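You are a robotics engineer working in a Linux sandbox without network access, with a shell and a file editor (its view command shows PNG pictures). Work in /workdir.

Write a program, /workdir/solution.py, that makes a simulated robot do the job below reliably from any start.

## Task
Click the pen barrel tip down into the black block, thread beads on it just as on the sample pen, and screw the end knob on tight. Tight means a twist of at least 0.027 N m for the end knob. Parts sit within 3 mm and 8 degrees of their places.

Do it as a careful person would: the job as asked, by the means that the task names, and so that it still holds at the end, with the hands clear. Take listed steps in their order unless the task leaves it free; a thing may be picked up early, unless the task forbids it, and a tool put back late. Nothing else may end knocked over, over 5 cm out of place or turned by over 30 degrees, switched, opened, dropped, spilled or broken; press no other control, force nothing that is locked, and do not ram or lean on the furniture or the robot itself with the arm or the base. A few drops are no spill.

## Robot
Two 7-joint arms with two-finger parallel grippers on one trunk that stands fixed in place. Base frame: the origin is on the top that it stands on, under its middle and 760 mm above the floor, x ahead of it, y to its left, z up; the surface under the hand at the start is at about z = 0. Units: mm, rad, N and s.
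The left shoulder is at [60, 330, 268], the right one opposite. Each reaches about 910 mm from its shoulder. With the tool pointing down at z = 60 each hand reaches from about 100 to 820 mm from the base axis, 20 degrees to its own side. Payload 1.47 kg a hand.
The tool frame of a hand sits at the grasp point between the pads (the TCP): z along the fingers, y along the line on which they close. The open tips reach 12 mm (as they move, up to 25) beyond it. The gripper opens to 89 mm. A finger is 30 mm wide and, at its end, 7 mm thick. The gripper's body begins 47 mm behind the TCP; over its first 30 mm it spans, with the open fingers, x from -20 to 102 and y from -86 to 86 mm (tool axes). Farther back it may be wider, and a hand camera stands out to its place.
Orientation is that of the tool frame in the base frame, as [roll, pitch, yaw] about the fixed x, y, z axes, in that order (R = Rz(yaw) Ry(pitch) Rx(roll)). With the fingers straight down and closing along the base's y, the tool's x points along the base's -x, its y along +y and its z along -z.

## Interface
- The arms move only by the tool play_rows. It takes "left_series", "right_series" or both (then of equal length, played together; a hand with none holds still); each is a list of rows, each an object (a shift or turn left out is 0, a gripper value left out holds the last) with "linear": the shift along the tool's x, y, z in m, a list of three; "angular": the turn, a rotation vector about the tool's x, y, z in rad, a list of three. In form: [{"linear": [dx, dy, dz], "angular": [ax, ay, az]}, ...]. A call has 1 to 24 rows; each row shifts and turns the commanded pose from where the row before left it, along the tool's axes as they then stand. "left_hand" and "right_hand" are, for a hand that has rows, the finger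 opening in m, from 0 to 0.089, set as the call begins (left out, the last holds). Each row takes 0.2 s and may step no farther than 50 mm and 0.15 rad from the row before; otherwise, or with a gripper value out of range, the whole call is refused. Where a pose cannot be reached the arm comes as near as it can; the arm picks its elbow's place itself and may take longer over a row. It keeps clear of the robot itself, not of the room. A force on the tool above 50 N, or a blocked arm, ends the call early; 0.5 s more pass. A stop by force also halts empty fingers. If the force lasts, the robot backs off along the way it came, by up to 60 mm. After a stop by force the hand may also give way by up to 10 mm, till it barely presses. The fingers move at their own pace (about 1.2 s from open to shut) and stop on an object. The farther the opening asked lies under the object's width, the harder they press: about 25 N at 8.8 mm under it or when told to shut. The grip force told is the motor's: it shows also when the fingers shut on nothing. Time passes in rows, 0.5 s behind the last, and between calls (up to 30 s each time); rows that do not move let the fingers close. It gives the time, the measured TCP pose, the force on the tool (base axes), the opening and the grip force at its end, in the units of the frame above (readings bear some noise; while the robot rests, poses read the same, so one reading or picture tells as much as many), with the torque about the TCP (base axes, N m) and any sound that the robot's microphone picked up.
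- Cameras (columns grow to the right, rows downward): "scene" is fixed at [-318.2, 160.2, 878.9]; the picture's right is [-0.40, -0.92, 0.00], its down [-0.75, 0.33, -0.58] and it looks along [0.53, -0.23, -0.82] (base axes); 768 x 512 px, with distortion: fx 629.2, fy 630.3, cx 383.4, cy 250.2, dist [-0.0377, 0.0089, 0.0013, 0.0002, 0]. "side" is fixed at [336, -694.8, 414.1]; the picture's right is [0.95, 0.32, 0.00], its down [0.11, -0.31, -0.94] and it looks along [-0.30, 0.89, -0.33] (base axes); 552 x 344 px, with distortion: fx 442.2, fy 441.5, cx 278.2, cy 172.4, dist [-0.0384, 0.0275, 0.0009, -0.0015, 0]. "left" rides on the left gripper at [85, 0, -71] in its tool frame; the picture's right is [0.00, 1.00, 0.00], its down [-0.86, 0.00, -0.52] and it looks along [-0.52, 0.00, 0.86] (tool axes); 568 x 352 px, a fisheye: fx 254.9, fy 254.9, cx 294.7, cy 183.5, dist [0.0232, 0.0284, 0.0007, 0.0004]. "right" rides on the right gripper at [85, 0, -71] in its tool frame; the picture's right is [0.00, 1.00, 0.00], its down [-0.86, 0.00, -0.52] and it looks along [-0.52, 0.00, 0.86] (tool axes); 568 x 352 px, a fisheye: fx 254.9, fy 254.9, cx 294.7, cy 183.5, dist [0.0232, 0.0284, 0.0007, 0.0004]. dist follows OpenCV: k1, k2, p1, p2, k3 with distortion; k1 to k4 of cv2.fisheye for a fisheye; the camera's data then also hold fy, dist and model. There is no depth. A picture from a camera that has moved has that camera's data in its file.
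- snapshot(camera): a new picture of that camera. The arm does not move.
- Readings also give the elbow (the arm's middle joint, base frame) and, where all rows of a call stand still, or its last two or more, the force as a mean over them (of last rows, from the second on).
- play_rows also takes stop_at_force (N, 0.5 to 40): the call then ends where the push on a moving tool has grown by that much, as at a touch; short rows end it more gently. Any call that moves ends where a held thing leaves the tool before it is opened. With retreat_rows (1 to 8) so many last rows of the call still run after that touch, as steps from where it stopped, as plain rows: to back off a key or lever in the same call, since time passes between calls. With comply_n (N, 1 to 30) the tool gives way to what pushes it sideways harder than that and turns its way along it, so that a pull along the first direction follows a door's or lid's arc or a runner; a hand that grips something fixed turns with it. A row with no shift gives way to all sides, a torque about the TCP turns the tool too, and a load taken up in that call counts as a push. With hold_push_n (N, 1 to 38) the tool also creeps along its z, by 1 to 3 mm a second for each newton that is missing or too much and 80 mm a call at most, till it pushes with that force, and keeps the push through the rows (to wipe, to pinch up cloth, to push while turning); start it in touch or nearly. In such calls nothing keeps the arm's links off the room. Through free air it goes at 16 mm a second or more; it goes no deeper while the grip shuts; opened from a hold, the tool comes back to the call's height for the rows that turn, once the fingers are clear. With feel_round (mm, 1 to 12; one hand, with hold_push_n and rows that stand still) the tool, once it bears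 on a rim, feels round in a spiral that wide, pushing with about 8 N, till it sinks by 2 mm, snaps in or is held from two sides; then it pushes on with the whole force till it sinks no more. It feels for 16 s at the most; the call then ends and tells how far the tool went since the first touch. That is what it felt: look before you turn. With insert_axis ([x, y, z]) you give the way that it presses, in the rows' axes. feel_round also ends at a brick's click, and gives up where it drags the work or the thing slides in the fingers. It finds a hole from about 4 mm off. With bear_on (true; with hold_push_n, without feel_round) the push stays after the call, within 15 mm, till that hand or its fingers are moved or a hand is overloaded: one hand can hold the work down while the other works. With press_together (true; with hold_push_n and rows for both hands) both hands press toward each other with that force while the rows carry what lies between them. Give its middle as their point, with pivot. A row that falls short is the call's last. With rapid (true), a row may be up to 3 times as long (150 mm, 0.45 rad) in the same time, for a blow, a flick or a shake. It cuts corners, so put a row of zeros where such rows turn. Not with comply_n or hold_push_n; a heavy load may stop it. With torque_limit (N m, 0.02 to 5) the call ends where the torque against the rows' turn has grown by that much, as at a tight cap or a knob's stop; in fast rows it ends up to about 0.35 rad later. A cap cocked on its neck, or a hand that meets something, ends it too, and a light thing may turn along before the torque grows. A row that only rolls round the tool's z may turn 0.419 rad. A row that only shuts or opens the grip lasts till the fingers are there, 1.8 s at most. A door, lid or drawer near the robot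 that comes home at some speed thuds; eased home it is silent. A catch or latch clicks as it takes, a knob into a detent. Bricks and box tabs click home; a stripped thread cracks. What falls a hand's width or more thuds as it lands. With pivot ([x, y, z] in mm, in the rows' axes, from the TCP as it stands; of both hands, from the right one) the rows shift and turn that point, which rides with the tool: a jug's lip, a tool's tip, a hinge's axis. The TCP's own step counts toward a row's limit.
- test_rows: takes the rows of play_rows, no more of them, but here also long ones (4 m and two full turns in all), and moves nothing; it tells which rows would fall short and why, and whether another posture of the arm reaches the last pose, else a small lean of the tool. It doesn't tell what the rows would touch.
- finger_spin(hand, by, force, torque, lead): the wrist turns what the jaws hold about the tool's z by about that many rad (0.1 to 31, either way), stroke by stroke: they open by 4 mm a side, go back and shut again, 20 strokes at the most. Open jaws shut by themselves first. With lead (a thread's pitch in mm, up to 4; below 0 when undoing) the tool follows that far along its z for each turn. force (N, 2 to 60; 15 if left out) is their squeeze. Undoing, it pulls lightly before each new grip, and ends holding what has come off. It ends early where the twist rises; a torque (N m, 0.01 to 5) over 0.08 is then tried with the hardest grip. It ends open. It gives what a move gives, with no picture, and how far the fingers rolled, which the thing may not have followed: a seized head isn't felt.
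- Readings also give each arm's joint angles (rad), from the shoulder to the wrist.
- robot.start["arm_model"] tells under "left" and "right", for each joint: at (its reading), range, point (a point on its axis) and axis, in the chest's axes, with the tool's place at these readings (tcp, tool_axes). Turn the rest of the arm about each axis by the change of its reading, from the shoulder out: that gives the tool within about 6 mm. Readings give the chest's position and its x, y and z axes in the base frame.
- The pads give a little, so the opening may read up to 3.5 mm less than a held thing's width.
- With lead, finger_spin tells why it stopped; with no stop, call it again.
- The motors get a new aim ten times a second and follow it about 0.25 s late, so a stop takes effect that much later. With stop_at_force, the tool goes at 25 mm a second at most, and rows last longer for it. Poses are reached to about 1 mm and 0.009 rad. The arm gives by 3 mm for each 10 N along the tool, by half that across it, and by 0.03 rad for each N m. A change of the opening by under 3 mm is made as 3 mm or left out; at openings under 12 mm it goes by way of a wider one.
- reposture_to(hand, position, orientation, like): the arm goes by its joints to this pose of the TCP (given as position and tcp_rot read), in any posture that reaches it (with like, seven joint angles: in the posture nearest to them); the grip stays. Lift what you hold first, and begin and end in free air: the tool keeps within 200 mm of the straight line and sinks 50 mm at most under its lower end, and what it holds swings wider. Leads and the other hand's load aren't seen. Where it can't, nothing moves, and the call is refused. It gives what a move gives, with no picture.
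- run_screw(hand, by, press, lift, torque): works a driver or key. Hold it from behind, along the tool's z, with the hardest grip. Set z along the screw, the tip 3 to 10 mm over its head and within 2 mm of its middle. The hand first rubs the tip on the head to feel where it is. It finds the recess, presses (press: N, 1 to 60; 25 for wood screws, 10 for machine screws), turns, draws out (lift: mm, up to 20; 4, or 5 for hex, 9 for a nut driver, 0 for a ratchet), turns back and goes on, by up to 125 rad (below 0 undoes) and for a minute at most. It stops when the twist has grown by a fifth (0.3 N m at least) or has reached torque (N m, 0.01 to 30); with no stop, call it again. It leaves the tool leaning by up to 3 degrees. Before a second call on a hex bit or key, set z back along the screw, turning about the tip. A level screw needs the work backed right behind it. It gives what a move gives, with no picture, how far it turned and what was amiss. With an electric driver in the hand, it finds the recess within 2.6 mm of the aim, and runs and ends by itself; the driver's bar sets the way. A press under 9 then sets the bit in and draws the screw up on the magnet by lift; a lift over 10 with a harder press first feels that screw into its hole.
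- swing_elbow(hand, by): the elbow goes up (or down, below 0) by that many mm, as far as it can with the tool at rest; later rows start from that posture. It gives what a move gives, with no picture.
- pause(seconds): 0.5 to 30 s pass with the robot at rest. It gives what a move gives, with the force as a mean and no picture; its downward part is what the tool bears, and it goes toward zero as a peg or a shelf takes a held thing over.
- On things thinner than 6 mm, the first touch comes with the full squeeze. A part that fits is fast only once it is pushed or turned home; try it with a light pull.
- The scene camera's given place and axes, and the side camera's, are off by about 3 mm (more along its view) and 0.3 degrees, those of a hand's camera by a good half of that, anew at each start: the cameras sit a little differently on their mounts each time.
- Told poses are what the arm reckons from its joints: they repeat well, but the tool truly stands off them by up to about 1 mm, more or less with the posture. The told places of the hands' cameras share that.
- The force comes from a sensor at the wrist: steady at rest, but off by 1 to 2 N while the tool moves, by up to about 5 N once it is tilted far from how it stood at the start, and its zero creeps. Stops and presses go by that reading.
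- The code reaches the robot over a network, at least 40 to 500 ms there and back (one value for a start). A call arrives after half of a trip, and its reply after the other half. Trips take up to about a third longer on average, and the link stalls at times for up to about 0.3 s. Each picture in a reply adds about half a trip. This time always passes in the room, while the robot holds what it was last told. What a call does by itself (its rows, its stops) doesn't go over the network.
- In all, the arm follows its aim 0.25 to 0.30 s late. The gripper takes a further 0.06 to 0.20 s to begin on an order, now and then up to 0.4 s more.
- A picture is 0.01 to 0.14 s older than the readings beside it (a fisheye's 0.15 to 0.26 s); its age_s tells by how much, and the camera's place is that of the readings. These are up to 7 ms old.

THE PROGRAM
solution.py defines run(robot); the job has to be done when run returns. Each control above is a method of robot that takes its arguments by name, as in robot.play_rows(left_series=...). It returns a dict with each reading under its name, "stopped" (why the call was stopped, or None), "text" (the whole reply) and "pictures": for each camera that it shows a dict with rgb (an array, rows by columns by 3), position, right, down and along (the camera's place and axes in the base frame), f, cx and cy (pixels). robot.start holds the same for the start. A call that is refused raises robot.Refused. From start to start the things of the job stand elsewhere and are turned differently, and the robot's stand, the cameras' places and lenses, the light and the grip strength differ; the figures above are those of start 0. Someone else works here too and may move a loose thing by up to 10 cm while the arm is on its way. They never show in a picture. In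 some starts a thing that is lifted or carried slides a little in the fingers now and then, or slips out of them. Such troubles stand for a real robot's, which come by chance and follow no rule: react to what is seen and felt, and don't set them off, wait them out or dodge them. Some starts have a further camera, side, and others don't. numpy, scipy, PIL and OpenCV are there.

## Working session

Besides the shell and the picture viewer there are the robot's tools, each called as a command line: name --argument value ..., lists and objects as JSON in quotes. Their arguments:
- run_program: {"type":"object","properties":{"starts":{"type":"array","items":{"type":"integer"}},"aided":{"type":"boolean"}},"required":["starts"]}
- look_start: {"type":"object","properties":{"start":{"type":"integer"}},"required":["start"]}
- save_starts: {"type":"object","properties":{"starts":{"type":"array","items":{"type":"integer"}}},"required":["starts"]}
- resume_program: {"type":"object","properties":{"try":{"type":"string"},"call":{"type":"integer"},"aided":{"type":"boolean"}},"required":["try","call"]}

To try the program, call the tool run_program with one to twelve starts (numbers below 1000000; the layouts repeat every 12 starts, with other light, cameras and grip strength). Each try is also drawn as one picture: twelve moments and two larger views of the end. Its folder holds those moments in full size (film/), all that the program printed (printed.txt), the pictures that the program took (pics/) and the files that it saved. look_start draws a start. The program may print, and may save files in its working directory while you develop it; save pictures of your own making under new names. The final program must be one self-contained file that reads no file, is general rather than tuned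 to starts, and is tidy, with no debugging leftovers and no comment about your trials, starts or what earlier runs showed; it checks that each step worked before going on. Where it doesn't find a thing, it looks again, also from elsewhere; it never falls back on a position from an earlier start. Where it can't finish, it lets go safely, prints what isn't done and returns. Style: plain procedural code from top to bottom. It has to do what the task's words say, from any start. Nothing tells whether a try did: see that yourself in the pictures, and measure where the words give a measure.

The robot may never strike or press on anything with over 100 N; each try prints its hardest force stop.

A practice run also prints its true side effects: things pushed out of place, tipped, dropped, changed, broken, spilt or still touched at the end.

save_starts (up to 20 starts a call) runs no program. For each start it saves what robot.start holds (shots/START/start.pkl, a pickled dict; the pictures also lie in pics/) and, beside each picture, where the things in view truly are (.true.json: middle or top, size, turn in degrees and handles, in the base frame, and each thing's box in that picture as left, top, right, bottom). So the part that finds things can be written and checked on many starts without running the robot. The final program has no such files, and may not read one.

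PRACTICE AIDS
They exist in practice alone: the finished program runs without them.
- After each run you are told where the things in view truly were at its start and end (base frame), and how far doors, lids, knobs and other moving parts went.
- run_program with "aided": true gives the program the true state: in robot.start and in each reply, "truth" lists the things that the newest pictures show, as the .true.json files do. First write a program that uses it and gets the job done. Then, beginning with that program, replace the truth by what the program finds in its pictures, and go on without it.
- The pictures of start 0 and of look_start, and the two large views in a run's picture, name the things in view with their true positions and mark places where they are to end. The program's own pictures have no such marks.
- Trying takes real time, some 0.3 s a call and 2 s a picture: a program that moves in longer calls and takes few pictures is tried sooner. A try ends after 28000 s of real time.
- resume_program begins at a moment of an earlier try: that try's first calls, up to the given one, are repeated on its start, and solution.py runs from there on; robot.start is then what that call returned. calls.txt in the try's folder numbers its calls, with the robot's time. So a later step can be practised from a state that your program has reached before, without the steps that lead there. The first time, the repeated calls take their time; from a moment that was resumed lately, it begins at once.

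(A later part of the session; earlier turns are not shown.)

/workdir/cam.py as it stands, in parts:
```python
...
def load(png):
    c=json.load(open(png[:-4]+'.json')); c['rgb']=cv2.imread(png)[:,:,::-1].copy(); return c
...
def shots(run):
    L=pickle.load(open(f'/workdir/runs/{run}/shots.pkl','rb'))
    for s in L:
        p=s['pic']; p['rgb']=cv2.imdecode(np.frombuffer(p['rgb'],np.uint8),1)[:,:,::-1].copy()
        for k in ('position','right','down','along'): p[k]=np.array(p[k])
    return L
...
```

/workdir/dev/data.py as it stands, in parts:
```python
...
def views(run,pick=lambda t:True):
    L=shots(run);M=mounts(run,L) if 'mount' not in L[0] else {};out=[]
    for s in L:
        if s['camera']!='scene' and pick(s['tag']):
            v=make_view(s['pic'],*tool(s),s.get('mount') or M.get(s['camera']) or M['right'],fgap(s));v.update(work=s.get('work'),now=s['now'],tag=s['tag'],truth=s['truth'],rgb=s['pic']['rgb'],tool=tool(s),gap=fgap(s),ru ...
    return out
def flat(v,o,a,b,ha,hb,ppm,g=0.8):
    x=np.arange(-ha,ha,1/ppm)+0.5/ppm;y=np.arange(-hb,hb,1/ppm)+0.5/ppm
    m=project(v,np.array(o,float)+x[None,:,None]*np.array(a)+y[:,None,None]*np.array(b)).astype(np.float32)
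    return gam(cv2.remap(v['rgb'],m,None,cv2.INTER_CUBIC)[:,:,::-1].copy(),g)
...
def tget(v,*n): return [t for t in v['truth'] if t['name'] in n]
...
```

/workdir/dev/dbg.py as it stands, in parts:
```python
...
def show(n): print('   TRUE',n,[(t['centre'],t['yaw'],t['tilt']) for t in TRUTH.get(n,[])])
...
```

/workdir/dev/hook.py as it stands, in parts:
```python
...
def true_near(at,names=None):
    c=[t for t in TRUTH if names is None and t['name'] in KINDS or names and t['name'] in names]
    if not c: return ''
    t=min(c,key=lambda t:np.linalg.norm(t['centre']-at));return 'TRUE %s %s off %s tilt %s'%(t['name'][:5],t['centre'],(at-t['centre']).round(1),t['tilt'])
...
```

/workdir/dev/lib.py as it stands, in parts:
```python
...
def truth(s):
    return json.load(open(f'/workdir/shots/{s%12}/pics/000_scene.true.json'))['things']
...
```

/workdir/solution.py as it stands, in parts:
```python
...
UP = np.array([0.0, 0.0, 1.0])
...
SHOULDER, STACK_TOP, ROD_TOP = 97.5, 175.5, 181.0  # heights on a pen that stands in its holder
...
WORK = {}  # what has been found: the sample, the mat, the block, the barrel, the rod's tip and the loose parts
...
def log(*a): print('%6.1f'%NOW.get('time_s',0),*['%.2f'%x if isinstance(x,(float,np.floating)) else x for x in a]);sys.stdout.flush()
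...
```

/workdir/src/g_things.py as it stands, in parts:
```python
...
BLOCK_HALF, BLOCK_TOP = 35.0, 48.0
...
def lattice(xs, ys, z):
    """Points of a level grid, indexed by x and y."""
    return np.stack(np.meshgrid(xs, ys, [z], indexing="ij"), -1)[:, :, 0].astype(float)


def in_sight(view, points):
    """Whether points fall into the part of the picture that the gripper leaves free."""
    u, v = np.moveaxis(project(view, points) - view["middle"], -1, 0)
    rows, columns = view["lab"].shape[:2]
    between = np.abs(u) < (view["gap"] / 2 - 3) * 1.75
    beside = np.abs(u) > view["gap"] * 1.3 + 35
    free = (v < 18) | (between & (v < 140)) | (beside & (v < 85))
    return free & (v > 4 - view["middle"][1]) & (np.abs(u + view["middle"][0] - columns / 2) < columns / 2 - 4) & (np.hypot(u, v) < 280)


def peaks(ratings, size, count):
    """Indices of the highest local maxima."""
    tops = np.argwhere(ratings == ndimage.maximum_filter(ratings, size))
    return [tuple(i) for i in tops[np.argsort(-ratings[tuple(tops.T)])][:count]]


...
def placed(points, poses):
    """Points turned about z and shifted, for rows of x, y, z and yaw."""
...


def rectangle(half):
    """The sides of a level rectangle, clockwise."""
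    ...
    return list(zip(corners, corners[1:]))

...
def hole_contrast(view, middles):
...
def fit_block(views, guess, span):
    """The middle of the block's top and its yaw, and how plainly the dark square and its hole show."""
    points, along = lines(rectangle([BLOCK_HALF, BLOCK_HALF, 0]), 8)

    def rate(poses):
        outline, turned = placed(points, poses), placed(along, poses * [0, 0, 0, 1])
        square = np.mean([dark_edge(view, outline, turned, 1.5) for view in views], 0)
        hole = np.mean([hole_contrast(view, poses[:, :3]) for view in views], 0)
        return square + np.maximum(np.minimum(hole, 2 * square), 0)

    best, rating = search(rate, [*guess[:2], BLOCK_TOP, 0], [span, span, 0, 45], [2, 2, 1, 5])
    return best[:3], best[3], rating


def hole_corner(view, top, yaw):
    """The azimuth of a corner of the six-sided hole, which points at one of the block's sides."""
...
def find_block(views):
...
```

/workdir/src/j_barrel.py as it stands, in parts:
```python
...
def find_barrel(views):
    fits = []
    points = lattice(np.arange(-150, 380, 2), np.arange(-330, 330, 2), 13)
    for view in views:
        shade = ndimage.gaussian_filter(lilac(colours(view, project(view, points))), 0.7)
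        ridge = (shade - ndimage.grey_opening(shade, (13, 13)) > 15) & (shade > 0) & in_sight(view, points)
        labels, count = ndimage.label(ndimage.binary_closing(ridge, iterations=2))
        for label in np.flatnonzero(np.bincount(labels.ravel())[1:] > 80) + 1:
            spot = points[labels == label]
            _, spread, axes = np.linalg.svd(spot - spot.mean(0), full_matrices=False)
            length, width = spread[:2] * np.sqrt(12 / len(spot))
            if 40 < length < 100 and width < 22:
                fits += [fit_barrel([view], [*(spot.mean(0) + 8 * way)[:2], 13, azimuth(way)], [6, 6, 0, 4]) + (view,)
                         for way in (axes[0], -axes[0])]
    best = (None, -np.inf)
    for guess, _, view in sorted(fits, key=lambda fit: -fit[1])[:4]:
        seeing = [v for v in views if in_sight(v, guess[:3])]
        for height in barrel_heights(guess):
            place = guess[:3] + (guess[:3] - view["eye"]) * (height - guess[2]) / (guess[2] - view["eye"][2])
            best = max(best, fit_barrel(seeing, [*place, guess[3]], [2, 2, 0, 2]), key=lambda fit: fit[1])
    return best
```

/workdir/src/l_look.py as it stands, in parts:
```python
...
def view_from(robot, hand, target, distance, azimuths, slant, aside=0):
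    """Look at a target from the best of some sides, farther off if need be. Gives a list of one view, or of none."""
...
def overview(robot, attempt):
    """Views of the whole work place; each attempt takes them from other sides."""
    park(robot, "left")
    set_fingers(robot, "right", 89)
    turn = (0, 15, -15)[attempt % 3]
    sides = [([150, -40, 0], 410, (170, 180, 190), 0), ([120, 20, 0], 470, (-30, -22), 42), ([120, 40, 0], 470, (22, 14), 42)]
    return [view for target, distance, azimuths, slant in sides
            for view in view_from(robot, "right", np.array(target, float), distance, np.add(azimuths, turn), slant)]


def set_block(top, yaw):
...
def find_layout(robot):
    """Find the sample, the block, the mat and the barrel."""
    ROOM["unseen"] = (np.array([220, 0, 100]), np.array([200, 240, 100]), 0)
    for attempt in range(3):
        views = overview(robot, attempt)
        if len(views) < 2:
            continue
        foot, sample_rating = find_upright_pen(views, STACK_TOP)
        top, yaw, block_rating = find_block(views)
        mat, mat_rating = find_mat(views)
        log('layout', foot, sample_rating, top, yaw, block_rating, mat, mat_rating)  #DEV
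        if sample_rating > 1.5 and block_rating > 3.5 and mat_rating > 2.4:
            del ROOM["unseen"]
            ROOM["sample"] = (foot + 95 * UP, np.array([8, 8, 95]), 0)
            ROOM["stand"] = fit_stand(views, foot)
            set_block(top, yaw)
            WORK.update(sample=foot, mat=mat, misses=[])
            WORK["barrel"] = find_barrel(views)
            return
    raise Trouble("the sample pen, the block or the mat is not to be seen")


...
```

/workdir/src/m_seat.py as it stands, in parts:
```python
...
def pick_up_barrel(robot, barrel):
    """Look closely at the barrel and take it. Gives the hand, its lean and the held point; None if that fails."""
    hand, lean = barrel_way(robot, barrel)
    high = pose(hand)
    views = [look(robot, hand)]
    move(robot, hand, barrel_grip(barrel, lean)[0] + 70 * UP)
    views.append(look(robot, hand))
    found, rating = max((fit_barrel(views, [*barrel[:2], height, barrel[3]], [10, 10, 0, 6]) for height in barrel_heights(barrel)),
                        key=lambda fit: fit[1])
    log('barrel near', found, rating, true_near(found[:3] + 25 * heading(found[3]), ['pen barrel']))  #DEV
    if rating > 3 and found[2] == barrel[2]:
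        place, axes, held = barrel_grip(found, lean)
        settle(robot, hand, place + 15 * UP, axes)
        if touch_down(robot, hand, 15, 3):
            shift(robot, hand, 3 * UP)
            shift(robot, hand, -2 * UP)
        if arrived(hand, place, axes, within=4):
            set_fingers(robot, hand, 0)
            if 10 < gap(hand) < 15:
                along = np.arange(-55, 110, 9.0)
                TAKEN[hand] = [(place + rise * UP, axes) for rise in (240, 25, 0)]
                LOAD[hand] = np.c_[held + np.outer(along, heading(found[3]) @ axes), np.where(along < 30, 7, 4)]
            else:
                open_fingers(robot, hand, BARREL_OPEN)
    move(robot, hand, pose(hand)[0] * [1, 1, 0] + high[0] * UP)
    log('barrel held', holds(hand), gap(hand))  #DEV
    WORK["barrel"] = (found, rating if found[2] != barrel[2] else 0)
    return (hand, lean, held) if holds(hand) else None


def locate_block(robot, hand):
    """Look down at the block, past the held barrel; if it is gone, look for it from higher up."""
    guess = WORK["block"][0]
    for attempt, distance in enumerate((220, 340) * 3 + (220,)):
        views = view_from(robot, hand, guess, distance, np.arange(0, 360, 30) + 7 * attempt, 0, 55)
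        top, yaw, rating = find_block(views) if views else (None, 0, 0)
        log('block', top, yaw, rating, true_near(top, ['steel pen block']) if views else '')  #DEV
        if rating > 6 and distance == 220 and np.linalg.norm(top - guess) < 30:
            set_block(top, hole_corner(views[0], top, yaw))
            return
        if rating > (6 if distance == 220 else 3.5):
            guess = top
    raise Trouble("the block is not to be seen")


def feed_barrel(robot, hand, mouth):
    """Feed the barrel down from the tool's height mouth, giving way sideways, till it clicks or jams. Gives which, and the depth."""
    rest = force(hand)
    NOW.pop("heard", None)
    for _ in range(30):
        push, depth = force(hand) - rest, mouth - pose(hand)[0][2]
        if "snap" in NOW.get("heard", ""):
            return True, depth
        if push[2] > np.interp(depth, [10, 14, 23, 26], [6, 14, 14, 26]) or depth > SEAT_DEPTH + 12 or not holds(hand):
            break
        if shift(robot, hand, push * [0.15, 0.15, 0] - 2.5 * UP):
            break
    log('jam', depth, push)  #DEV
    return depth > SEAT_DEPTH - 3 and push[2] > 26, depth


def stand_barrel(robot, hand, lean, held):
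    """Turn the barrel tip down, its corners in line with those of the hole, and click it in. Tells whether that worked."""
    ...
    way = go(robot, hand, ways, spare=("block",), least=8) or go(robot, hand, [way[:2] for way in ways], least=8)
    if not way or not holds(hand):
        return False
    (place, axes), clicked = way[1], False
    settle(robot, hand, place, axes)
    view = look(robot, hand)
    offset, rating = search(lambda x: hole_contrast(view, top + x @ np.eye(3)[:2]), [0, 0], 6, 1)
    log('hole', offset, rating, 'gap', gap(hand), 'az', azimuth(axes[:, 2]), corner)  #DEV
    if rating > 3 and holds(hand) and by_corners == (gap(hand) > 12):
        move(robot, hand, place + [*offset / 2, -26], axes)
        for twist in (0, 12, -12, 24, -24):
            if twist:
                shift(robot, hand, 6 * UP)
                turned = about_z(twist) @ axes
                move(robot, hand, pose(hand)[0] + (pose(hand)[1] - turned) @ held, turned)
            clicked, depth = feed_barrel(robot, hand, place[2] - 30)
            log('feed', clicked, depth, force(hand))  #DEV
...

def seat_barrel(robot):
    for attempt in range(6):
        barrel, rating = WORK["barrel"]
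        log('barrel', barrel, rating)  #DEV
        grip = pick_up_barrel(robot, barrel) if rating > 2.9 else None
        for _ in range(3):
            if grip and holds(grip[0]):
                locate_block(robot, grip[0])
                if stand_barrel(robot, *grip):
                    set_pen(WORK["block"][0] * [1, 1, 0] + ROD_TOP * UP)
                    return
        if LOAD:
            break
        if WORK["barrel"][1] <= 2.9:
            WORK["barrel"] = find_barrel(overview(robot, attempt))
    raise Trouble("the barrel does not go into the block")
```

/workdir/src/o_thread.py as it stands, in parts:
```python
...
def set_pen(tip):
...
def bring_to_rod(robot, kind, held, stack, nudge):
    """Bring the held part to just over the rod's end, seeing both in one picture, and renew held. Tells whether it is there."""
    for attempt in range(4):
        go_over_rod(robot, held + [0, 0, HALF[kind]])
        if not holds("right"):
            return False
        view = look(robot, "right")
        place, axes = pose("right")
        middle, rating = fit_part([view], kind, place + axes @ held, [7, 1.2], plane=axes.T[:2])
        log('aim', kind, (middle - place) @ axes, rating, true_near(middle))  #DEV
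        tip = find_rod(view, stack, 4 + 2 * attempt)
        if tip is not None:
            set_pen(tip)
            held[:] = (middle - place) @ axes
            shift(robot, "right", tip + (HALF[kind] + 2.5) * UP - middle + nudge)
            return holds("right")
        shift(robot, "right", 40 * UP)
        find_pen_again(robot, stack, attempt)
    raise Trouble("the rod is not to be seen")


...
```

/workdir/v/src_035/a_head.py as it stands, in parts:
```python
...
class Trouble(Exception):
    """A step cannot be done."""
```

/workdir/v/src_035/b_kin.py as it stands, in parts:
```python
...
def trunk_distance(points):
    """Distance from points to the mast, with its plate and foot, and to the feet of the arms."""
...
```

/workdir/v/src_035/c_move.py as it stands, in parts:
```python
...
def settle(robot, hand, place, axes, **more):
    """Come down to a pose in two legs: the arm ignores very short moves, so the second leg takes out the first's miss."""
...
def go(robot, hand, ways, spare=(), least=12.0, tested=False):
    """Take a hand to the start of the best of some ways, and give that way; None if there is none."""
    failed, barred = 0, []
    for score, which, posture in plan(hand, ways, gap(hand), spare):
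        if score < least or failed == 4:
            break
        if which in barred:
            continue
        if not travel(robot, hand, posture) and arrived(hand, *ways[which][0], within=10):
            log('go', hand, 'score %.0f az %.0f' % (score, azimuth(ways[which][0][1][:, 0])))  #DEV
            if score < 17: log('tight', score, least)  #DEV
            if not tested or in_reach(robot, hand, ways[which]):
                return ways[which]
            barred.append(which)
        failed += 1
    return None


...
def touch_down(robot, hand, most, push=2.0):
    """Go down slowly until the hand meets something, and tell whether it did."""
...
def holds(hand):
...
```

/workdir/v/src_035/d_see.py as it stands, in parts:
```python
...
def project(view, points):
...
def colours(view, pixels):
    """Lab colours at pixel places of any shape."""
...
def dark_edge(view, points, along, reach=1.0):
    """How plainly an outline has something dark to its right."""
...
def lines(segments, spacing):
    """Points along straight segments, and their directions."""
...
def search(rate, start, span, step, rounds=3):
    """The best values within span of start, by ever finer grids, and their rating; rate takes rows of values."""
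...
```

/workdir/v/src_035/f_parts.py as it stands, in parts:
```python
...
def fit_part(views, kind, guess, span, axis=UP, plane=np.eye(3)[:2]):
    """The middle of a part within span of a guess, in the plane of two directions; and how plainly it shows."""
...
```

```bash
cd /workdir && cat > v/w12.py <<'E'
import glob,pickle,numpy as np
n=0
for d in sorted(glob.glob('runs/0[23]*_start*')):
    try: L=pickle.load(open(d+'/shots.pkl','rb'))
    except Exception: continue
    last={};n+=1;picked=0
    for i,x in enumerate(L):
        for t in x['truth']:
            k=t['name']
            if k in('steel pen block','bead board','sample stand','pen rest','barrel rest') or k=='pen barrel' and picked<2 or 'rest' in k:
                c=np.array(t['centre'])
                if k in last and np.linalg.norm(c-last[k][0])>3 and not(k=='pen barrel' and c[2]>25): print(d[5:],k,last[k],'->',c,x['tag'],x['now']['time_s'])
                last[k]=(c,x['tag'],x['now']['time_s'])
        picked+=x['tag']=='pick_up_barrel'
print(n,set(t['name'] for x in L for t in x['truth']))
E
python3 v/w12.py | cut -c1-400
```

```text
026_start132 steel pen block (array([164.,   2.,  24.]), 'stand_barrel', 121.4) -> [163.   7.  24.] locate_block 156.6
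029_start145 bead board (array([ 84., 170.,   3.]), 'grip_part', 915.6) -> [ 87. 158.   3.] survey 929.8
030_start156 pen rest (array([  67., -134.,    9.]), 'grip_part', 2029.3) -> [  61. -135.    9.] survey 2080.9
034_start190 bead board (array([ 32., 158.,   3.]), 'look_closer', 557.4) -> [ 32. 162.   3.] survey 596.9
035_start193 bead board (array([ 85., 170.,   3.]), 'look_closer', 2558.7) -> [ 74. 177.   3.] survey 2596.4
036_start208 sample stand (array([203., 140.,  24.]), 'pick_up_barrel', 96.1) -> [207. 142.  24.] overview 110.8
80 {'steel pen block', 'sample stand', 'flamingo pencil pouch', 'bead board', 'badge blank', 'pen barrel', 'flamingo pencil pouch flap', 'sample pen', 'ink pad', 'flamingo pencil pouch zip slider', 'end knob', 'filled resin mould', 'postal scale', 'rubber stamp', 'pen rest', 'round bead', 'spacer bead'}
```

```bash
cd /workdir && python3 - <<'E'
def sub(f,a,b,n=1):
    s=open(f).read();assert s.count(a)==n,(f,a,s.count(a));open(f,'w').write(s.replace(a,b))
m='src/m_seat.py'
sub(m,'''        settle(robot, hand, place + 15 * UP, axes)
        if touch_down(robot, hand, 15, 3):
''','''        if not settle(robot, hand, place + 15 * UP, axes, stop_at_force=8) and touch_down(robot, hand, 15, 3):
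''')
sub(m,'"""Look down at the block, past the held barrel; if it is gone, look for it from higher up."""','"""Look down at the block, past what the hand holds; if it is not there, look for it from higher up."""')
sub(m,'np.arange(0, 360, 30) + 7 * attempt, 0, 55)','np.arange(0, 360, 30) + 7 * attempt, 0, 55 * holds(hand))')
sub(m,'''def seat_barrel(robot):
    for attempt in range(6):''','''def seat_barrel(robot):
    locate_block(robot, "right")
    for attempt in range(6):''')
sub(m,'''        for _ in range(3):
            if grip and holds(grip[0]):
                locate_block(robot, grip[0])
                if stand_barrel(robot, *grip):
                    set_pen(WORK["block"][0] * [1, 1, 0] + ROD_TOP * UP)
                    return
''','''        for _ in range(4):
            if grip and holds(grip[0]):
                if stand_barrel(robot, *grip):
                    set_pen(WORK["block"][0] * [1, 1, 0] + ROD_TOP * UP)
                    return
                locate_block(robot, grip[0])
''')
E
cat > final.sh <<'E'
#!/bin/bash
# clean build
cd /workdir; cat src/*.py | grep -v '#DEV$' > solution.py; python3 -m py_compile solution.py && python3 -m pyflakes solution.py 2>/dev/null; wc -l solution.py
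E
chmod +x final.sh; grep -n -B2 -A1 '#DEV' src/c_move.py src/o_thread.py | grep -n "text\|FORCE" ; grep -n "DEV" src/*.py | grep -v "#DEV$"; python3 -c "import pyflakes" ; cat > v/w13.py <<'E'
exec(open('/workdir/dev/data.py').read())
# how well does an empty hand see the block and its hole's corners? (survey views near the block are the closest thing)
for d in sorted(glob.glob('runs/034_start*')):
    r=d[5:]
    for v in views(r,lambda t:t=='locate_block')[:1]:
        print(r,v['hand'],[x.split('TRUE')[0][7:] for x in open(d+'/log.txt') if ' block [' in x])
E
python3 v/w13.py | cut -c1-220
```

```text
17:src/c_move.py-231-    text = robot.test_rows(**{hand + "_series": rows})["text"]
18:src/c_move.py:232:    if "fall short" in text: log('unreachable', text[:150])  #DEV
19:src/c_move.py-233-    return "fall short" not in text
50:src/o_thread.py:101:    gain -= 9 * (np.random.default_rng().random() < FORCE_FEEL)  #DEV
034_start180 left ['block [163.25   3.25  48.  ] -14.38 8.33 ']
034_start181 left ['block [103.5   17.75  48.  ] -5.00 6.41 ']
034_start182 left ['block [ 88.5 -76.   48. ] -0.62 7.34 ']
034_start183 left ['block [103.25 -60.5   48.  ] 15.00 7.60 ']
034_start184 left ['block [160.25 -10.    48.  ] -20.00 7.63 ']
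034_start185 left ['block [109.25 -66.    48.  ] -17.50 6.53 ', 'block [106.  -64.5  48. ] -16.88 8.63 ', 'block [109. -65.  48.] -17.50 8.06 ']
034_start186 left ['block [108.5   11.25  48.  ] 0.62 5.91 ', 'block [108.25  11.25  48.  ] 0.62 6.55 ', 'block [108.  11.  48.] 1.25 6.24 ']
034_start187 left ['block [166.25   9.5   48.  ] -14.38 8.19 ']
034_start188 right ['block [139.25   6.    48.  ] -28.75 7.59 ']
034_start189 left ['block [167.75  -2.75  48.  ] -8.75 7.32 ']
034_start190 left ['block [142.75 -21.75  48.  ] -11.88 7.95 ']
034_start191 left ['block [164.    10.75  48.  ] -11.88 7.58 ']Traceback (most recent call last):
  File "<string>", line 1, in <module>
    import pyflakes
ModuleNotFoundError: No module named 'pyflakes'
```

```bash
cd /workdir && grep -v "drift\|want\|extra\|shot" runs/034_start185/log.txt | sed -n '/barrel held/,/ rod /p' | cut -c1-150; grep -h " hole " runs/03[3456]_start*/log.txt | awk '{gsub(/\[|\]/," ");print $3,$4,$5}' | sort -k3 -n | head -12 | tr '\n' ';'
```

```text
  90.9 barrel held True 12.70
  94.3 go left score 29 az 90
  99.4 block [109.25 -66.    48.  ] -17.50 6.53 TRUE steel [107.0, -65.0, 24.0] off [ 2.2 -1.  24. ] tilt 0
 101.3 go left score 30 az 67
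 104.6 block [106.  -64.5  48. ] -16.88 8.63 TRUE steel [107.0, -65.0, 24.0] off [-1.   0.5 24. ] tilt 0
 109.1 go left score 29 az -46
 113.2 block [109. -65.  48.] -17.50 8.06 TRUE steel [107.0, -65.0, 24.0] off [ 2.  0. 24.] tilt 0
 120.5 go left score 21 az -168
 123.2 hole [-1.62 -0.88] 5.63 gap 12.70 az -167.50 -17.50
 142.0 feed True 38.24 [-0.2  1.2  8. ]
 163.2 go right score 29 az 0
 169.6 rod True 180.70
-0.88 -0.25 3.65;-0.88 -0.75 3.74;-0.75 0.88 3.97;-0.88 1. 4.15;-1. 1.25 4.19;1.38 0.25 4.25;-1.5 -1.5 4.37;-1.75 -0.5 4.39;-1. 0.62 4.41;-1. 1.12 4.41;0. -0.38 4.53;0. 0.38 4.59;
```

```bash
cd /workdir && python3 - <<'E'
def sub(f,a,b,n=1):
    s=open(f).read();assert s.count(a)==n,(f,a,s.count(a));open(f,'w').write(s.replace(a,b))
m='src/m_seat.py'
sub(m,'''        if rating > 6 and distance == 220 and np.linalg.norm(top - guess) < 30:
''','''        as_known = rating > 4.5 and np.linalg.norm(top - WORK["block"][0]) < 8
        if distance == 220 and (as_known or rating > 6 and np.linalg.norm(top - guess) < 30):
''')
sub(m,'if rating > 3 and holds(hand) and by_corners','if rating > 2.4 and holds(hand) and by_corners')
c='src/c_move.py'
sub(c,'''    text = robot.test_rows(**{hand + "_series": rows})["text"]
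    if "fall short" in text: log('unreachable', text[:150])  #DEV
    return "fall short" not in text
''','''    return "fall short" not in robot.test_rows(**{hand + "_series": rows})["text"]
''')
sub(c,'''            barred.append(which)
''','''            barred.append(which)
            log('unreachable')  #DEV
''')
E
grep -n "layout" runs/03[3456]_start*/log.txt | sed 's/  */ /g' | awk '{gsub(/\[|\]/," ");print}' | cut -c6-140 | head -40; cat > v/w14.py <<'E'
exec(open('/workdir/dev/lib.py').read())
import re
for d in sorted(glob.glob('runs/03[3456]_start*')):
    s=int(d.split('start')[1]);L=[l for l in open(d+'/log.txt') if ' layout ' in l][-1]
    top=np.array(re.findall(r'\[(.*?)\]',L)[1].split(),float);b=[t for t in truth(s) if t['name']=='steel pen block']
    if b and np.linalg.norm((top-b[0]['centre'])[:2])>6: print(d,top,b[0]['centre'],L.split(']')[2][:14])
E
python3 v/w14.py
```

```text
033_start156/log.txt:7: 23.8 layout  200. 142. 0.  2.96  162. 2.25 48.   -16.25 4.52   80. 179. 6. 86.25  3.64
033_start157/log.txt:7: 22.2 layout  201. 139. 0.  3.27  108.5 16.25 48.   -4.38 4.32   84. 169. 6. -87.5  4.29
033_start161/log.txt:7: 20.8 layout  152.5 90.5 0.   2.70  113. -64.5 48.   -23.75 4.18   7. 152. 6. 88.12  3.98
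033_start162/log.txt:7: 25.8 layout  202.5 140. 0.   2.73  116.5 195.5 48.   40.62 2.65   59.5 173.5 6. 78.75  3.78
033_start162/log.txt:14: 54.1 layout  202. 140.5 0.   2.93  109.25 10.25 48.   0.62 3.74   59. 174. 6. 78.75  3.73
034_start180/log.txt:7: 22.6 layout  201.5 140.5 0.   3.08  164.75 1.5 48.   -13.12 4.81   80.5 179.5 6. 86.25  3.77
034_start181/log.txt:7: 28.3 layout  201.5 140.5 0.   2.97  108.25 17.5 48.   -6.88 3.46   83. 171. 6. 92.5  4.12
034_start181/log.txt:14: 56.6 layout  201.5 142. 0.   3.19  111.5 229.25 48.   11.88 3.34   82. 170.5 6. -87.5  4.07
034_start181/log.txt:21: 80.9 layout  201. 141. 0.  2.63  102.25 17.5 48.   -3.75 4.68   85. 170.5 6. 92.5  3.87
034_start182/log.txt:7: 20.2 layout  152. 90. 0.  3.33   96. -76.5 48.   -1.25 3.75   23.5 151.5 6. 85.   4.25
034_start183/log.txt:7: 25.1 layout  152. 88.5 0.   2.69  330. 114.25 48.   8.75 3.48   19. 156. 6. -90.62  4.09
034_start183/log.txt:14: 49.5 layout  153. 91.5 0.   2.56  109. -57.75 48.   15.00 3.82   19.5 156. 6. -90.62  4.33
034_start184/log.txt:7: 20.4 layout  201.5 140.5 0.   3.35  156.75 -8.75 48.   -21.25 4.78   53.5 169.5 6. -71.88  4.29
034_start185/log.txt:7: 24.0 layout  152. 90. 0.  2.91  332.75 107.25 48.   -19.38 3.64   7.5 152. 6. 87.5  4.03
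034_start186/log.txt:7: 21.3 layout  200.5 140.5 0.   3.12  112. 10.75 48.   -5.62 4.16   59. 175. 6. 78.75  3.91
034_start187/log.txt:7: 20.9 layout  203. 140. 0.  3.56  168. 8.5 48.   -15.00 6.11   17. 160. 6. -81.88  4.53
034_start188/log.txt:7: 22.1 layout  201.5 140. 0.   3.49  143. 4.25 48.   -25.00 4.33   33. 160. 6. -85.62  4.42
034_start189/log.txt:7: 19.2 layout  201. 140. 0.  3.30  165.75 -4.5 48.   -9.38 5.82   56. 156. 6. -75.62  4.37
034_start190/log.txt:7: 21.3 layout  200.5 141. 0.   2.92  140.5 -21.5 48.   -11.25 4.53   32. 158. 6. -78.12  3.65
034_start191/log.txt:7: 25.0 layout  201.5 140.5 0.   3.58  160.25 12. 48.   -14.38 4.52   31.5 171.5 6. -83.12  4.37
035_start192/log.txt:7: 19.7 layout  201.5 140.5 0.   3.22  167.25 1. 48.   -10.62 4.39   80. 179.5 6. 86.25  3.93
035_start193/log.txt:7: 31.9 layout  202. 139.5 0.   3.39  107.5 18.25 48.   -5.00 4.20   84.5 170. 6. 92.5  4.20
035_start194/log.txt:7: 21.7 layout  151. 90. 0.  3.38   96.75 -76.75 48.   -3.12 3.93   24. 150.5 6. 85.62  4.03
035_start195/log.txt:7: 19.3 layout  152.5 88.5 0.   3.69  333.5 114.5 48.   30.62 3.54   20.5 155.5 6. -90.62  4.10
035_start196/log.txt:7: 21.4 layout  201.5 141. 0.   3.29  164. -11. 48.  -22.50 4.00   54.5 169. 6. -71.88  4.14
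035_start197/log.txt:7: 22.8 layout  151. 91. 0.  2.90  111.75 -66. 48.   -22.50 3.38   7. 152. 6. 87.5  3.81
035_start197/log.txt:14: 48.2 layout  152.5 92. 0.   2.47  112. -64. 48.  -23.12 3.41   6.5 153.5 6. 86.88  3.96
035_start197/log.txt:21: 70.9 layout  152. 91.5 0.   2.71  328.5 108.5 48.   29.38 4.13   8. 154.5 6. 86.25  3.43
035_start198/log.txt:7: 21.4 layout  200.5 142.5 0.   3.14  110.25 157.5 48.   38.75 3.28   59. 174.5 6. 79.38  3.96
035_start198/log.txt:14: 43.2 layout  202.5 141. 0.   3.35  105.25 10.5 48.   -1.25 3.56   59. 174.5 6. 78.75  3.96
035_start199/log.txt:7: 24.7 layout  201. 139.5 0.   3.51  169.5 5.75 48.   -11.25 3.95   16.5 158. 6. -82.5  4.13
035_start200/log.txt:7: 24.7 layout  202.5 142. 0.   3.14  144.25 2.75 48.   -27.50 2.88   33. 159.5 6. -85.62  4.13
035_start200/log.txt:14: 51.1 layout  200.5 141.5 0.   3.46  122.5 124. 48.   -34.38 3.00   32. 159.5 6. -85.   4.16
035_start200/log.txt:21: 75.0 layout  201.5 143.5 0.   2.87  373. 155. 48.  30.00 4.43   35.5 162. 6. -85.62  3.92
035_start201/log.txt:7: 24.4 layout  200.5 140.5 0.   3.20  167.75 -4. 48.   -10.00 5.90   56. 156.5 6. -75.62  4.31
035_start202/log.txt:7: 20.4 layout  201.5 141. 0.   3.43  141.25 -21.5 48.   -10.00 4.49   33. 158.5 6. -78.75  4.07
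035_start203/log.txt:7: 29.2 layout  201.5 140. 0.   3.03  164.5 10. 48.   -12.50 5.45   33. 169. 6. -83.12  3.91
036_start204/log.txt:7: 19.8 layout  202. 139. 0.  3.40  168.25 0.75 48.   -11.25 4.29   81. 179. 6. 85.62  3.72
036_start205/log.txt:7: 19.6 layout  200.5 140.5 0.   2.98  108. 17. 48.  -8.75 3.79   83.5 170.5 6. -87.5  3.98
036_start206/log.txt:7: 20.5 layout  151. 90.5 0.   2.95   95. -77.75 48.   -2.50 4.10   24.5 150. 6. 85.   3.92
runs/033_start161 [113.  -64.5  48. ] [107.0, -65.0, 24.0]  -23.75 4.18 [
runs/034_start182 [ 96.  -76.5  48. ] [90.0, -77.0, 24.0]  -1.25 3.75 [ 
runs/034_start183 [109.   -57.75  48.  ] [103.0, -61.0, 24.0]  15.00 3.82 [ 
runs/034_start185 [332.75 107.25  48.  ] [107.0, -65.0, 24.0]  -19.38 3.64 [
runs/035_start194 [ 96.75 -76.75  48.  ] [90.0, -77.0, 24.0]  -3.12 3.93 [ 
runs/035_start195 [333.5 114.5  48. ] [103.0, -61.0, 24.0]  30.62 3.54 [ 
runs/035_start197 [328.5 108.5  48. ] [107.0, -65.0, 24.0]  29.38 4.13 [ 
runs/035_start200 [373. 155.  48.] [139.0, 5.0, 24.0]  30.00 4.43 [ 
runs/036_start207 [353.25 104.5   48.  ] [103.0, -61.0, 24.0]  33.75 3.63 [ 
runs/036_start209 [354.75 104.25  48.  ] [107.0, -65.0, 24.0]  33.75 3.78 [ 
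```

```bash
cd /workdir && cat > v/w15.py <<'E'
exec(open('/workdir/dev/data.py').read())
def fit_block(views, guess, span):
    points, along = lines(rectangle([BLOCK_HALF, BLOCK_HALF, 0]), 8)
    def rate(poses):
        outline, turned = placed(points, poses), placed(along, poses * [0, 0, 0, 1])
        square=0
        for view in views:
            facing = ((view["eye"] - outline) * np.cross(UP, turned)).sum(-1, keepdims=True) > 0
            square += dark_edge(view, outline - facing * BLOCK_TOP * UP, turned, 1.5) / len(views)
        hole = np.mean([hole_contrast(view, poses[:, :3]) for view in views], 0)
        return square + np.maximum(np.minimum(hole, 2 * square), 0)
    best, rating = search(rate, [*guess[:2], BLOCK_TOP, 0], [span, span, 0, 45], [2, 2, 1, 5])
    return best[:3], best[3], rating
def all_fits(views):
    points = lattice(np.arange(0, 380, 2), np.arange(-280, 280, 2), BLOCK_TOP)
    out = 2 * np.hypot(*np.mgrid[-15:16, -15:16])
    hole, top = out <= 4, (out >= 10) & (out <= 30)
    guesses = []
    for view in views:
        light = np.log(colours(view, project(view, points))[..., 0] + 8)
        inner, mean = (cv2.filter2D(light, -1, k / k.sum()) for k in (hole, top))
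        spread = np.sqrt(np.maximum(cv2.filter2D(light ** 2, -1, top / top.sum()) - mean ** 2, 0))
        ratings = mean - inner - 2 * spread - np.maximum(mean - 4, 0)
        guesses += [points[i] for i in peaks(ratings - 9 * (~in_sight(view, points) | (trunk_distance(points) < 25)), 15, 3)]
    return [fit_block([view for view in views if in_sight(view, guess)] or views, guess, 4)+(sum(in_sight(view, guess) for view in views),) for guess in guesses]
if __name__=='__main__':
  for d in sorted(glob.glob('runs/03[3456]_start*')):
    r=d[5:];s=int(r.split('start')[1]);A=views(r,lambda t:t in('overview','side_views','pick_up_barrel'))
    n=[v['tag'] for v in A]+['x'];n=[i for i,t in enumerate(n) if t!='overview'][0]
    b=np.array([t for v in A for t in tget(v,'steel pen block')][0]['centre']);o=r+' '
    for k in range(0,n,3):
        F=all_fits(A[k:k+3]);T=[f for f in F if np.linalg.norm((f[0]-b)[:2])<12];X=[f for f in F if np.linalg.norm((f[0]-b)[:2])>=12]
        t=max(T,key=lambda f:f[2],default=None);x=max(X,key=lambda f:f[2],default=None)
        o+='| true %s false %s '%(t and '%.1f n%d off %.0f'%(t[2],t[3],np.linalg.norm((t[0]-b)[:2])),x and '%.1f n%d x%.0f'%(x[2],x[3],x[0][0]))
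    print(o)
E
python3 v/w15.py
```

```text
033_start156 | true 7.5 n3 off 0 false 4.0 n3 x122 
033_start157 | true 8.2 n3 off 1 false 3.8 n3 x116 
033_start161 | true 7.7 n3 off 1 false 3.6 n2 x333 
033_start162 | true None false 2.6 n3 x117 | true 7.0 n3 off 0 false 3.0 n3 x99 
034_start180 | true 8.0 n3 off 1 false 3.6 n3 x123 
034_start181 | true 7.4 n3 off 1 false 3.2 n3 x116 | true 7.0 n3 off 0 false 4.4 n3 x113 | true 6.7 n3 off 1 false 4.9 n3 x114 
034_start182 | true 8.0 n3 off 0 false 3.8 n2 x333 
034_start183 | true 7.1 n3 off 0 false 3.4 n2 x332 | true 7.2 n3 off 1 false 2.8 n3 x62 
034_start184 | true 8.2 n3 off 0 false 3.4 n3 x79 
034_start185 | true 8.1 n3 off 1 false 3.5 n2 x333 
034_start186 | true 7.7 n3 off 0 false 3.1 n3 x102 
034_start187 | true 9.2 n3 off 1 false 3.2 n3 x52 
034_start188 | true 8.1 n3 off 1 false 3.4 n3 x72 
034_start189 | true 8.6 n3 off 1 false 4.1 n3 x83 
034_start190 | true 6.9 n3 off 1 false 3.2 n3 x68 
034_start191 | true 9.1 n3 off 2 false 3.5 n3 x70 
035_start192 | true 8.0 n3 off 1 false 4.3 n3 x121 
035_start193 | true 8.1 n3 off 0 false 3.8 n3 x117 
035_start194 | true 7.4 n3 off 2 false 3.2 n2 x356 
035_start195 | true 6.9 n3 off 2 false 3.5 n2 x333 
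035_start196 | true 7.2 n3 off 1 false 3.3 n3 x81 
035_start197 | true 7.1 n3 off 0 false 2.8 n3 x50 | true 6.9 n3 off 0 false 2.4 n3 x48 | true 6.6 n3 off 1 false 3.9 n2 x57 
035_start198 | true 6.7 n3 off 0 false 2.9 n3 x110 | true 6.8 n3 off 1 false 2.8 n3 x102 
035_start199 | true 7.7 n3 off 1 false 3.1 n3 x54 
035_start200 | true 6.5 n3 off 1 false 3.4 n3 x72 | true 6.5 n3 off 1 false 3.5 n3 x65 | true 7.0 n3 off 1 false 4.7 n2 x69 
035_start201 | true 8.6 n3 off 0 false 3.9 n3 x83 
035_start202 | true 7.0 n3 off 1 false 3.8 n3 x70 
035_start203 | true 7.6 n3 off 1 false 3.0 n3 x72 
036_start204 | true 8.0 n3 off 0 false 3.6 n3 x123 
036_start205 | true 7.2 n3 off 0 false 3.3 n3 x78 
036_start206 | true 7.6 n3 off 1 false 3.3 n3 x71 
036_start207 | true 7.0 n3 off 2 false 3.4 n2 x334 
036_start208 | true 8.2 n3 off 0 false 3.8 n3 x80 
036_start209 | true 8.3 n3 off 0 false 3.5 n2 x335 
036_start210 | true 7.4 n3 off 1 false 3.0 n3 x114 
036_start211 | true 8.2 n3 off 0 false 3.0 n3 x54 
```

```bash
cd /workdir && cat > v/w16.py <<'E'
src=open('/workdir/v/w15.py').read().split("if __name__")[0].replace('15, 3)]','15, 5)]');exec(src)
r='033_start162';A=views(r,lambda t:t=='overview')[:3];b=np.array([108,11,48.])
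print([(f[0][:2],round(f[2],1)) for f in all_fits(A)],fit_block(A,b,4))
cv2.imwrite('v/w16.png',np.hstack([flat(v,b,[0,-1,0],[-1,0,0],80,80,2,0.7) for v in A]))
for d in sorted(glob.glob('runs/03[46]_start*')):
    r=d[5:];o=r+' '
    for v in views(r,lambda t:t=='locate_block'):
        b=np.array(tget(v,'steel pen block')[0]['centre']) if tget(v,'steel pen block') else np.zeros(3)
        F=all_fits([v]);T=[f for f in F if np.linalg.norm((f[0]-b)[:2])<12];X=[f for f in F if np.linalg.norm((f[0]-b)[:2])>=12]
        t=max(T,key=lambda f:f[2],default=None);x=max(X,key=lambda f:f[2],default=None)
        o+='| z%.0f true %s false %s '%(v['eye'][2]-48,t and '%.1f off %.1f'%(t[2],np.linalg.norm((t[0]-b)[:2])),x and '%.1f'%(x[2]))
    print(o)
E
python3 v/w16.py
```

```text
[(array([ 77.5 , 204.75]), np.float32(1.8)), (array([ 152. , -100.5]), np.float32(1.3)), (array([218.75, 194.  ]), np.float32(1.0)), (array([ 64.75, 133.75]), np.float32(1.9)), (array([108.75,  10.25]), np.float32(6.6)), (array([116.75, 195.  ]), np.float32(2.6)), (array([ 181.25, -108.5 ]), np.float32(2.1)), (array([132.25, -81.75]), np.float32(1.5)), (array([102.25, 128.5 ]), np.float32(2.5)), (array([108.75,  10.25]), np.float32(6.6)), (array([115.  , 220.25]), np.float32(2.2)), (array([ 73. , 196.5]), np.float32(2.0)), (array([128.75, 106.25]), np.float32(0.8)), (array([111.75, 151.5 ]), np.float32(1.8)), (array([202.5, 133. ]), np.float32(2.6))] (array([108.75,  10.25,  48.  ]), np.float64(1.25), np.float32(6.628175))
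034_start180 | z220 true 8.0 off 1.5 false 3.2 
034_start181 | z221 true 6.1 off 0.0 false 4.5 
034_start182 | z218 true 7.2 off 1.7 false 2.7 
034_start183 | z221 true 7.7 off 0.2 false 4.1 
034_start184 | z224 true 7.7 off 0.6 false 5.4 
034_start185 | z221 true 9.2 off 2.0 false 5.3 | z340 true 8.6 off 0.6 false 5.2 | z221 true 7.6 off 2.0 false 5.6 
034_start186 | z222 true 5.7 off 0.4 false 3.8 | z343 true 6.9 off 0.4 false 4.4 | z223 true 5.8 off 1.0 false 3.6 
034_start187 | z220 true 8.1 off 0.6 false 3.7 
034_start188 | z218 true 7.0 off 1.0 false 4.4 
034_start189 | z218 true 7.1 off 0.0 false 3.8 
034_start190 | z218 true 7.8 off 1.0 false 4.9 
034_start191 | z223 true 7.5 off 1.1 false 5.3 
036_start204 | z218 true 6.2 off 0.4 false 4.0 
036_start205 | z222 true 6.0 off 1.8 false 4.0 | z222 true 5.7 off 1.8 false 4.7 
036_start206 | z219 true 7.2 off 0.8 false 2.4 
036_start207 | z220 true None false 5.9 | z340 true None false 5.9 | z220 true None false 4.9 | z340 true 9.5 off 1.2 false 6.1 | z220 true 7.4 off 0.9 false 2.8 
036_start208 | z220 true 7.4 off 1.9 false 5.6 
036_start209 | z224 true 8.8 off 2.1 false 5.7 | z344 true 7.7 off 1.1 false 4.9 | z224 true 7.0 off 1.6 false 5.6 | z224 true 7.4 off 0.7 false 3.5 | z224 true 7.5 off 1.1 false 5.5 | z223 true 7.4 off 0.2 false 5.4 
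036_start210 | z219 true 6.5 off 0.5 false 4.6 | z339 true 6.8 off 2.2 false 4.7 | z219 true 5.7 off 1.8 false 4.8 
036_start211 | z221 true 7.8 off 0.6 false 4.3 
```

```bash
cd /workdir && python3 - <<'E'
def sub(f,a,b,n=1):
    s=open(f).read();assert s.count(a)==n,(f,a,s.count(a));open(f,'w').write(s.replace(a,b))
g='src/g_things.py'
sub(g,'''and how plainly the dark square and its hole show."""''','''and how plainly its dark silhouette and its hole show."""''')
sub(g,'''        square = np.mean([dark_edge(view, outline, turned, 1.5) for view in views], 0)
''','''        square = 0
        for view in views:
            facing = np.sum((view["eye"] - outline) * np.cross(UP, turned), -1, keepdims=True) > 0
            square += dark_edge(view, outline - facing * BLOCK_TOP * UP, turned, 1.5) / len(views)
''')
sub(g,'(trunk_distance(points) < 25)), 15, 3)]','(trunk_distance(points) < 25)), 15, 5)]')
sub('src/l_look.py','block_rating > 3.5','block_rating > 5.5')
sub('src/l_look.py','''    for attempt in range(3):
        views = overview(robot, attempt)
        if len(views) < 2:''','''    for attempt in range(6):
        views = overview(robot, attempt)
        if len(views) < 2:''')
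sub('src/l_look.py','turn = (0, 15, -15)[attempt % 3]','turn = (0, 15, -15, 7, -7, 22)[attempt % 6]')
m='src/m_seat.py'
s=open(m).read();a=s.index('def locate_block');b=s.index('def feed_barrel')
s=s[:a]+'''def locate_block(robot, hand):
    """Look down at the block, past what the hand holds; if it is not where it was, look for it from farther off."""
    aside = 55 * holds(hand)
    for attempt in range(5):
        guess, azimuths = WORK["block"][0], np.arange(0, 360, 30) + 7 * attempt
        views = view_from(robot, hand, guess, 220, azimuths, 0, aside)
        top, yaw, rating = fit_block(views, guess, 6) if views else (None, 0, 0)
        log('block', top, yaw, rating, true_near(top, ['steel pen block']) if views else '')  #DEV
        if rating > 4.2:
            set_block(top, hole_corner(views[0], top, yaw))
            return
        views = [view for slant in (0, 30) for view in view_from(robot, hand, guess, 380, azimuths, slant, aside)]
        top, yaw, rating = find_block(views) if views else (None, 0, 0)
        log('block far', top, yaw, rating)  #DEV
        if rating > 5.5:
            set_block(top, yaw)
    raise Trouble("the block is not to be seen")


'''+s[b:]
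open(m,'w').write(s)
E
for d in runs/03[3456]_start*; do grep -m1 " barrel \[" $d/log.txt | sed 's/  */ /g' | tr '\n' ' '; grep -m1 "barrel near" $d/log.txt | sed 's/  */ /g; s/.*near//; s/TRUE.*off//'; done | cut -c1-120 | awk '{gsub(/\[|\]/," ");printf "%s/%s/%s,%s  ",$7,$12,$13,$14} END{print ""}'
```

```text
3.79/4.89/1.5,0.4  3.87/4.83/0.8,0.  3.63/4.06/0.1,1.  3.49/4.61/1.,2.5  4.03/5.25/0.5,0.3  3.97/4.25/0.9,-0.6  4.16/4.32/-1.4,0.4  3.57/4.53/0.4,-0.7  3.85/4.41/1.2,-0.1  3.87/4.69/-0.6,0.2  3.95/4.17/-3.,1.3  3.49/4.51/0.3,-0.2  3.51/5.26/0.5,0.3  3.99/4.28/1.1,0.7  3.28/4.92/-0.4,-0.5  3.74/4.50/1.7,0.3  3.75/4.24/0.3,0.  3.81/4.28/0.6,-0.7  3.62/4.89/-0.2,-0.3  3.58/4.16/1.4,-0.7  3.52/4.25/0.5,0.2  3.26/4.08/-0.4,1.7  3.66/4.38/0.1,0.8  3.10/4.31/0.7,-0.5  3.28/5.48/-0.1,0.3  4.03/4.99/0.1,0.8  3.86/4.50/0.8,0.5  3.25/4.98/0.7,-0.3  3.57/4.20/0.8,0.6  3.52/4.05/1.5,0.7  3.51/4.67/1.3,-0.7  3.39/2.63/-10.,4.9  3.83/4.32/-0.7,-1.6  4.09/4.89/0.1,1.1  3.76/4.60/-1.5,0.9  3.52/4.69/0.8,-0.5  
```

```bash
cd /workdir && sed -i 's/rating > 2.9 else None/rating > 2.4 else None/; s/\[1\] <= 2.9:/[1] <= 2.4:/' src/m_seat.py && grep -h " sample [rs]" runs/0[23]*/log.txt | sed 's/.*sample //; s/[-0-9, ]//g' | sort | uniq -c; grep -c " sample [rs]" runs/0[23]*/log.txt | grep -v ":[01]$"; ./final.sh; cat > dev/lint.py <<'E'
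import ast,builtins,re
s=open('/workdir/solution.py').read();t=ast.parse(s)
names={n.id for n in ast.walk(t) if isinstance(n,ast.Name) and isinstance(n.ctx,ast.Load)}
top=set()
for n in t.body:
    if isinstance(n,(ast.FunctionDef,ast.ClassDef)): top.add(n.name)
    if isinstance(n,ast.Assign): top|={x.id for x in ast.walk(n) if isinstance(x,ast.Name) and isinstance(x.ctx,ast.Store) and any(x in ast.walk(y) for y in n.targets)}
    if isinstance(n,(ast.Import,ast.ImportFrom)): top|={a.asname or a.name for a in n.names}
print('unused top',top-names)
for f in t.body:
    if isinstance(f,ast.FunctionDef):
        st={n.id for n in ast.walk(f) if isinstance(n,ast.Name) and isinstance(n.ctx,ast.Store)}|{n.arg for n in ast.walk(f) if isinstance(n,ast.arg)}|{n.name for n in ast.walk(f) if isinstance(n,(ast.FunctionDef,ast.ExceptHandler))}
        ld={n.id for n in ast.walk(f) if isinstance(n,ast.Name) and isinstance(n.ctx,ast.Load)}
        if st-ld-{'_',f.name,None}: print(f.name,'unused',st-ld-{'_',f.name,None})
        if ld-st-top-set(dir(builtins)): print(f.name,'UNDEFINED',ld-st-top-set(dir(builtins)))
print('longest',sorted(map(len,s.split('\n')))[-5:])
E
python3 dev/lint.py
```

```text
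     48 rsrsrsrsrk
runs/032_start156/log.txt:2
runs/034_start182/log.txt:2
runs/035_start199/log.txt:2
1775 solution.py
unused top set()
in_sight unused {'rows'}
find_barrel unused {'count'}
bring_to_rod unused {'rating'}
longest [132, 132, 133, 135, 136]
```

```bash
cd /workdir && python3 - <<'E'
def sub(f,a,b,n=1):
    s=open(f).read();assert s.count(a)==n,(f,a,s.count(a));open(f,'w').write(s.replace(a,b))
sub('src/g_things.py','rows, columns = view["lab"].shape[:2]','columns = view["lab"].shape[1]')
sub('src/j_barrel.py','labels, count = ndimage.label','labels, _ = ndimage.label')
sub('src/o_thread.py','''middle, rating = fit_part([view], kind, place + axes @ held, [7, 1.2], plane=axes.T[:2])
        log('aim', kind, (middle - place) @ axes, rating, true_near(middle))''','''middle, _ = fit_part([view], kind, place + axes @ held, [7, 1.2], plane=axes.T[:2])
        log('aim', kind, (middle - place) @ axes, _, true_near(middle))''')
E
./final.sh && python3 dev/lint.py && ./mk.sh dev/hook.py
```

```text
1775 solution.py
unused top set()
longest [132, 132, 133, 135, 136]
```

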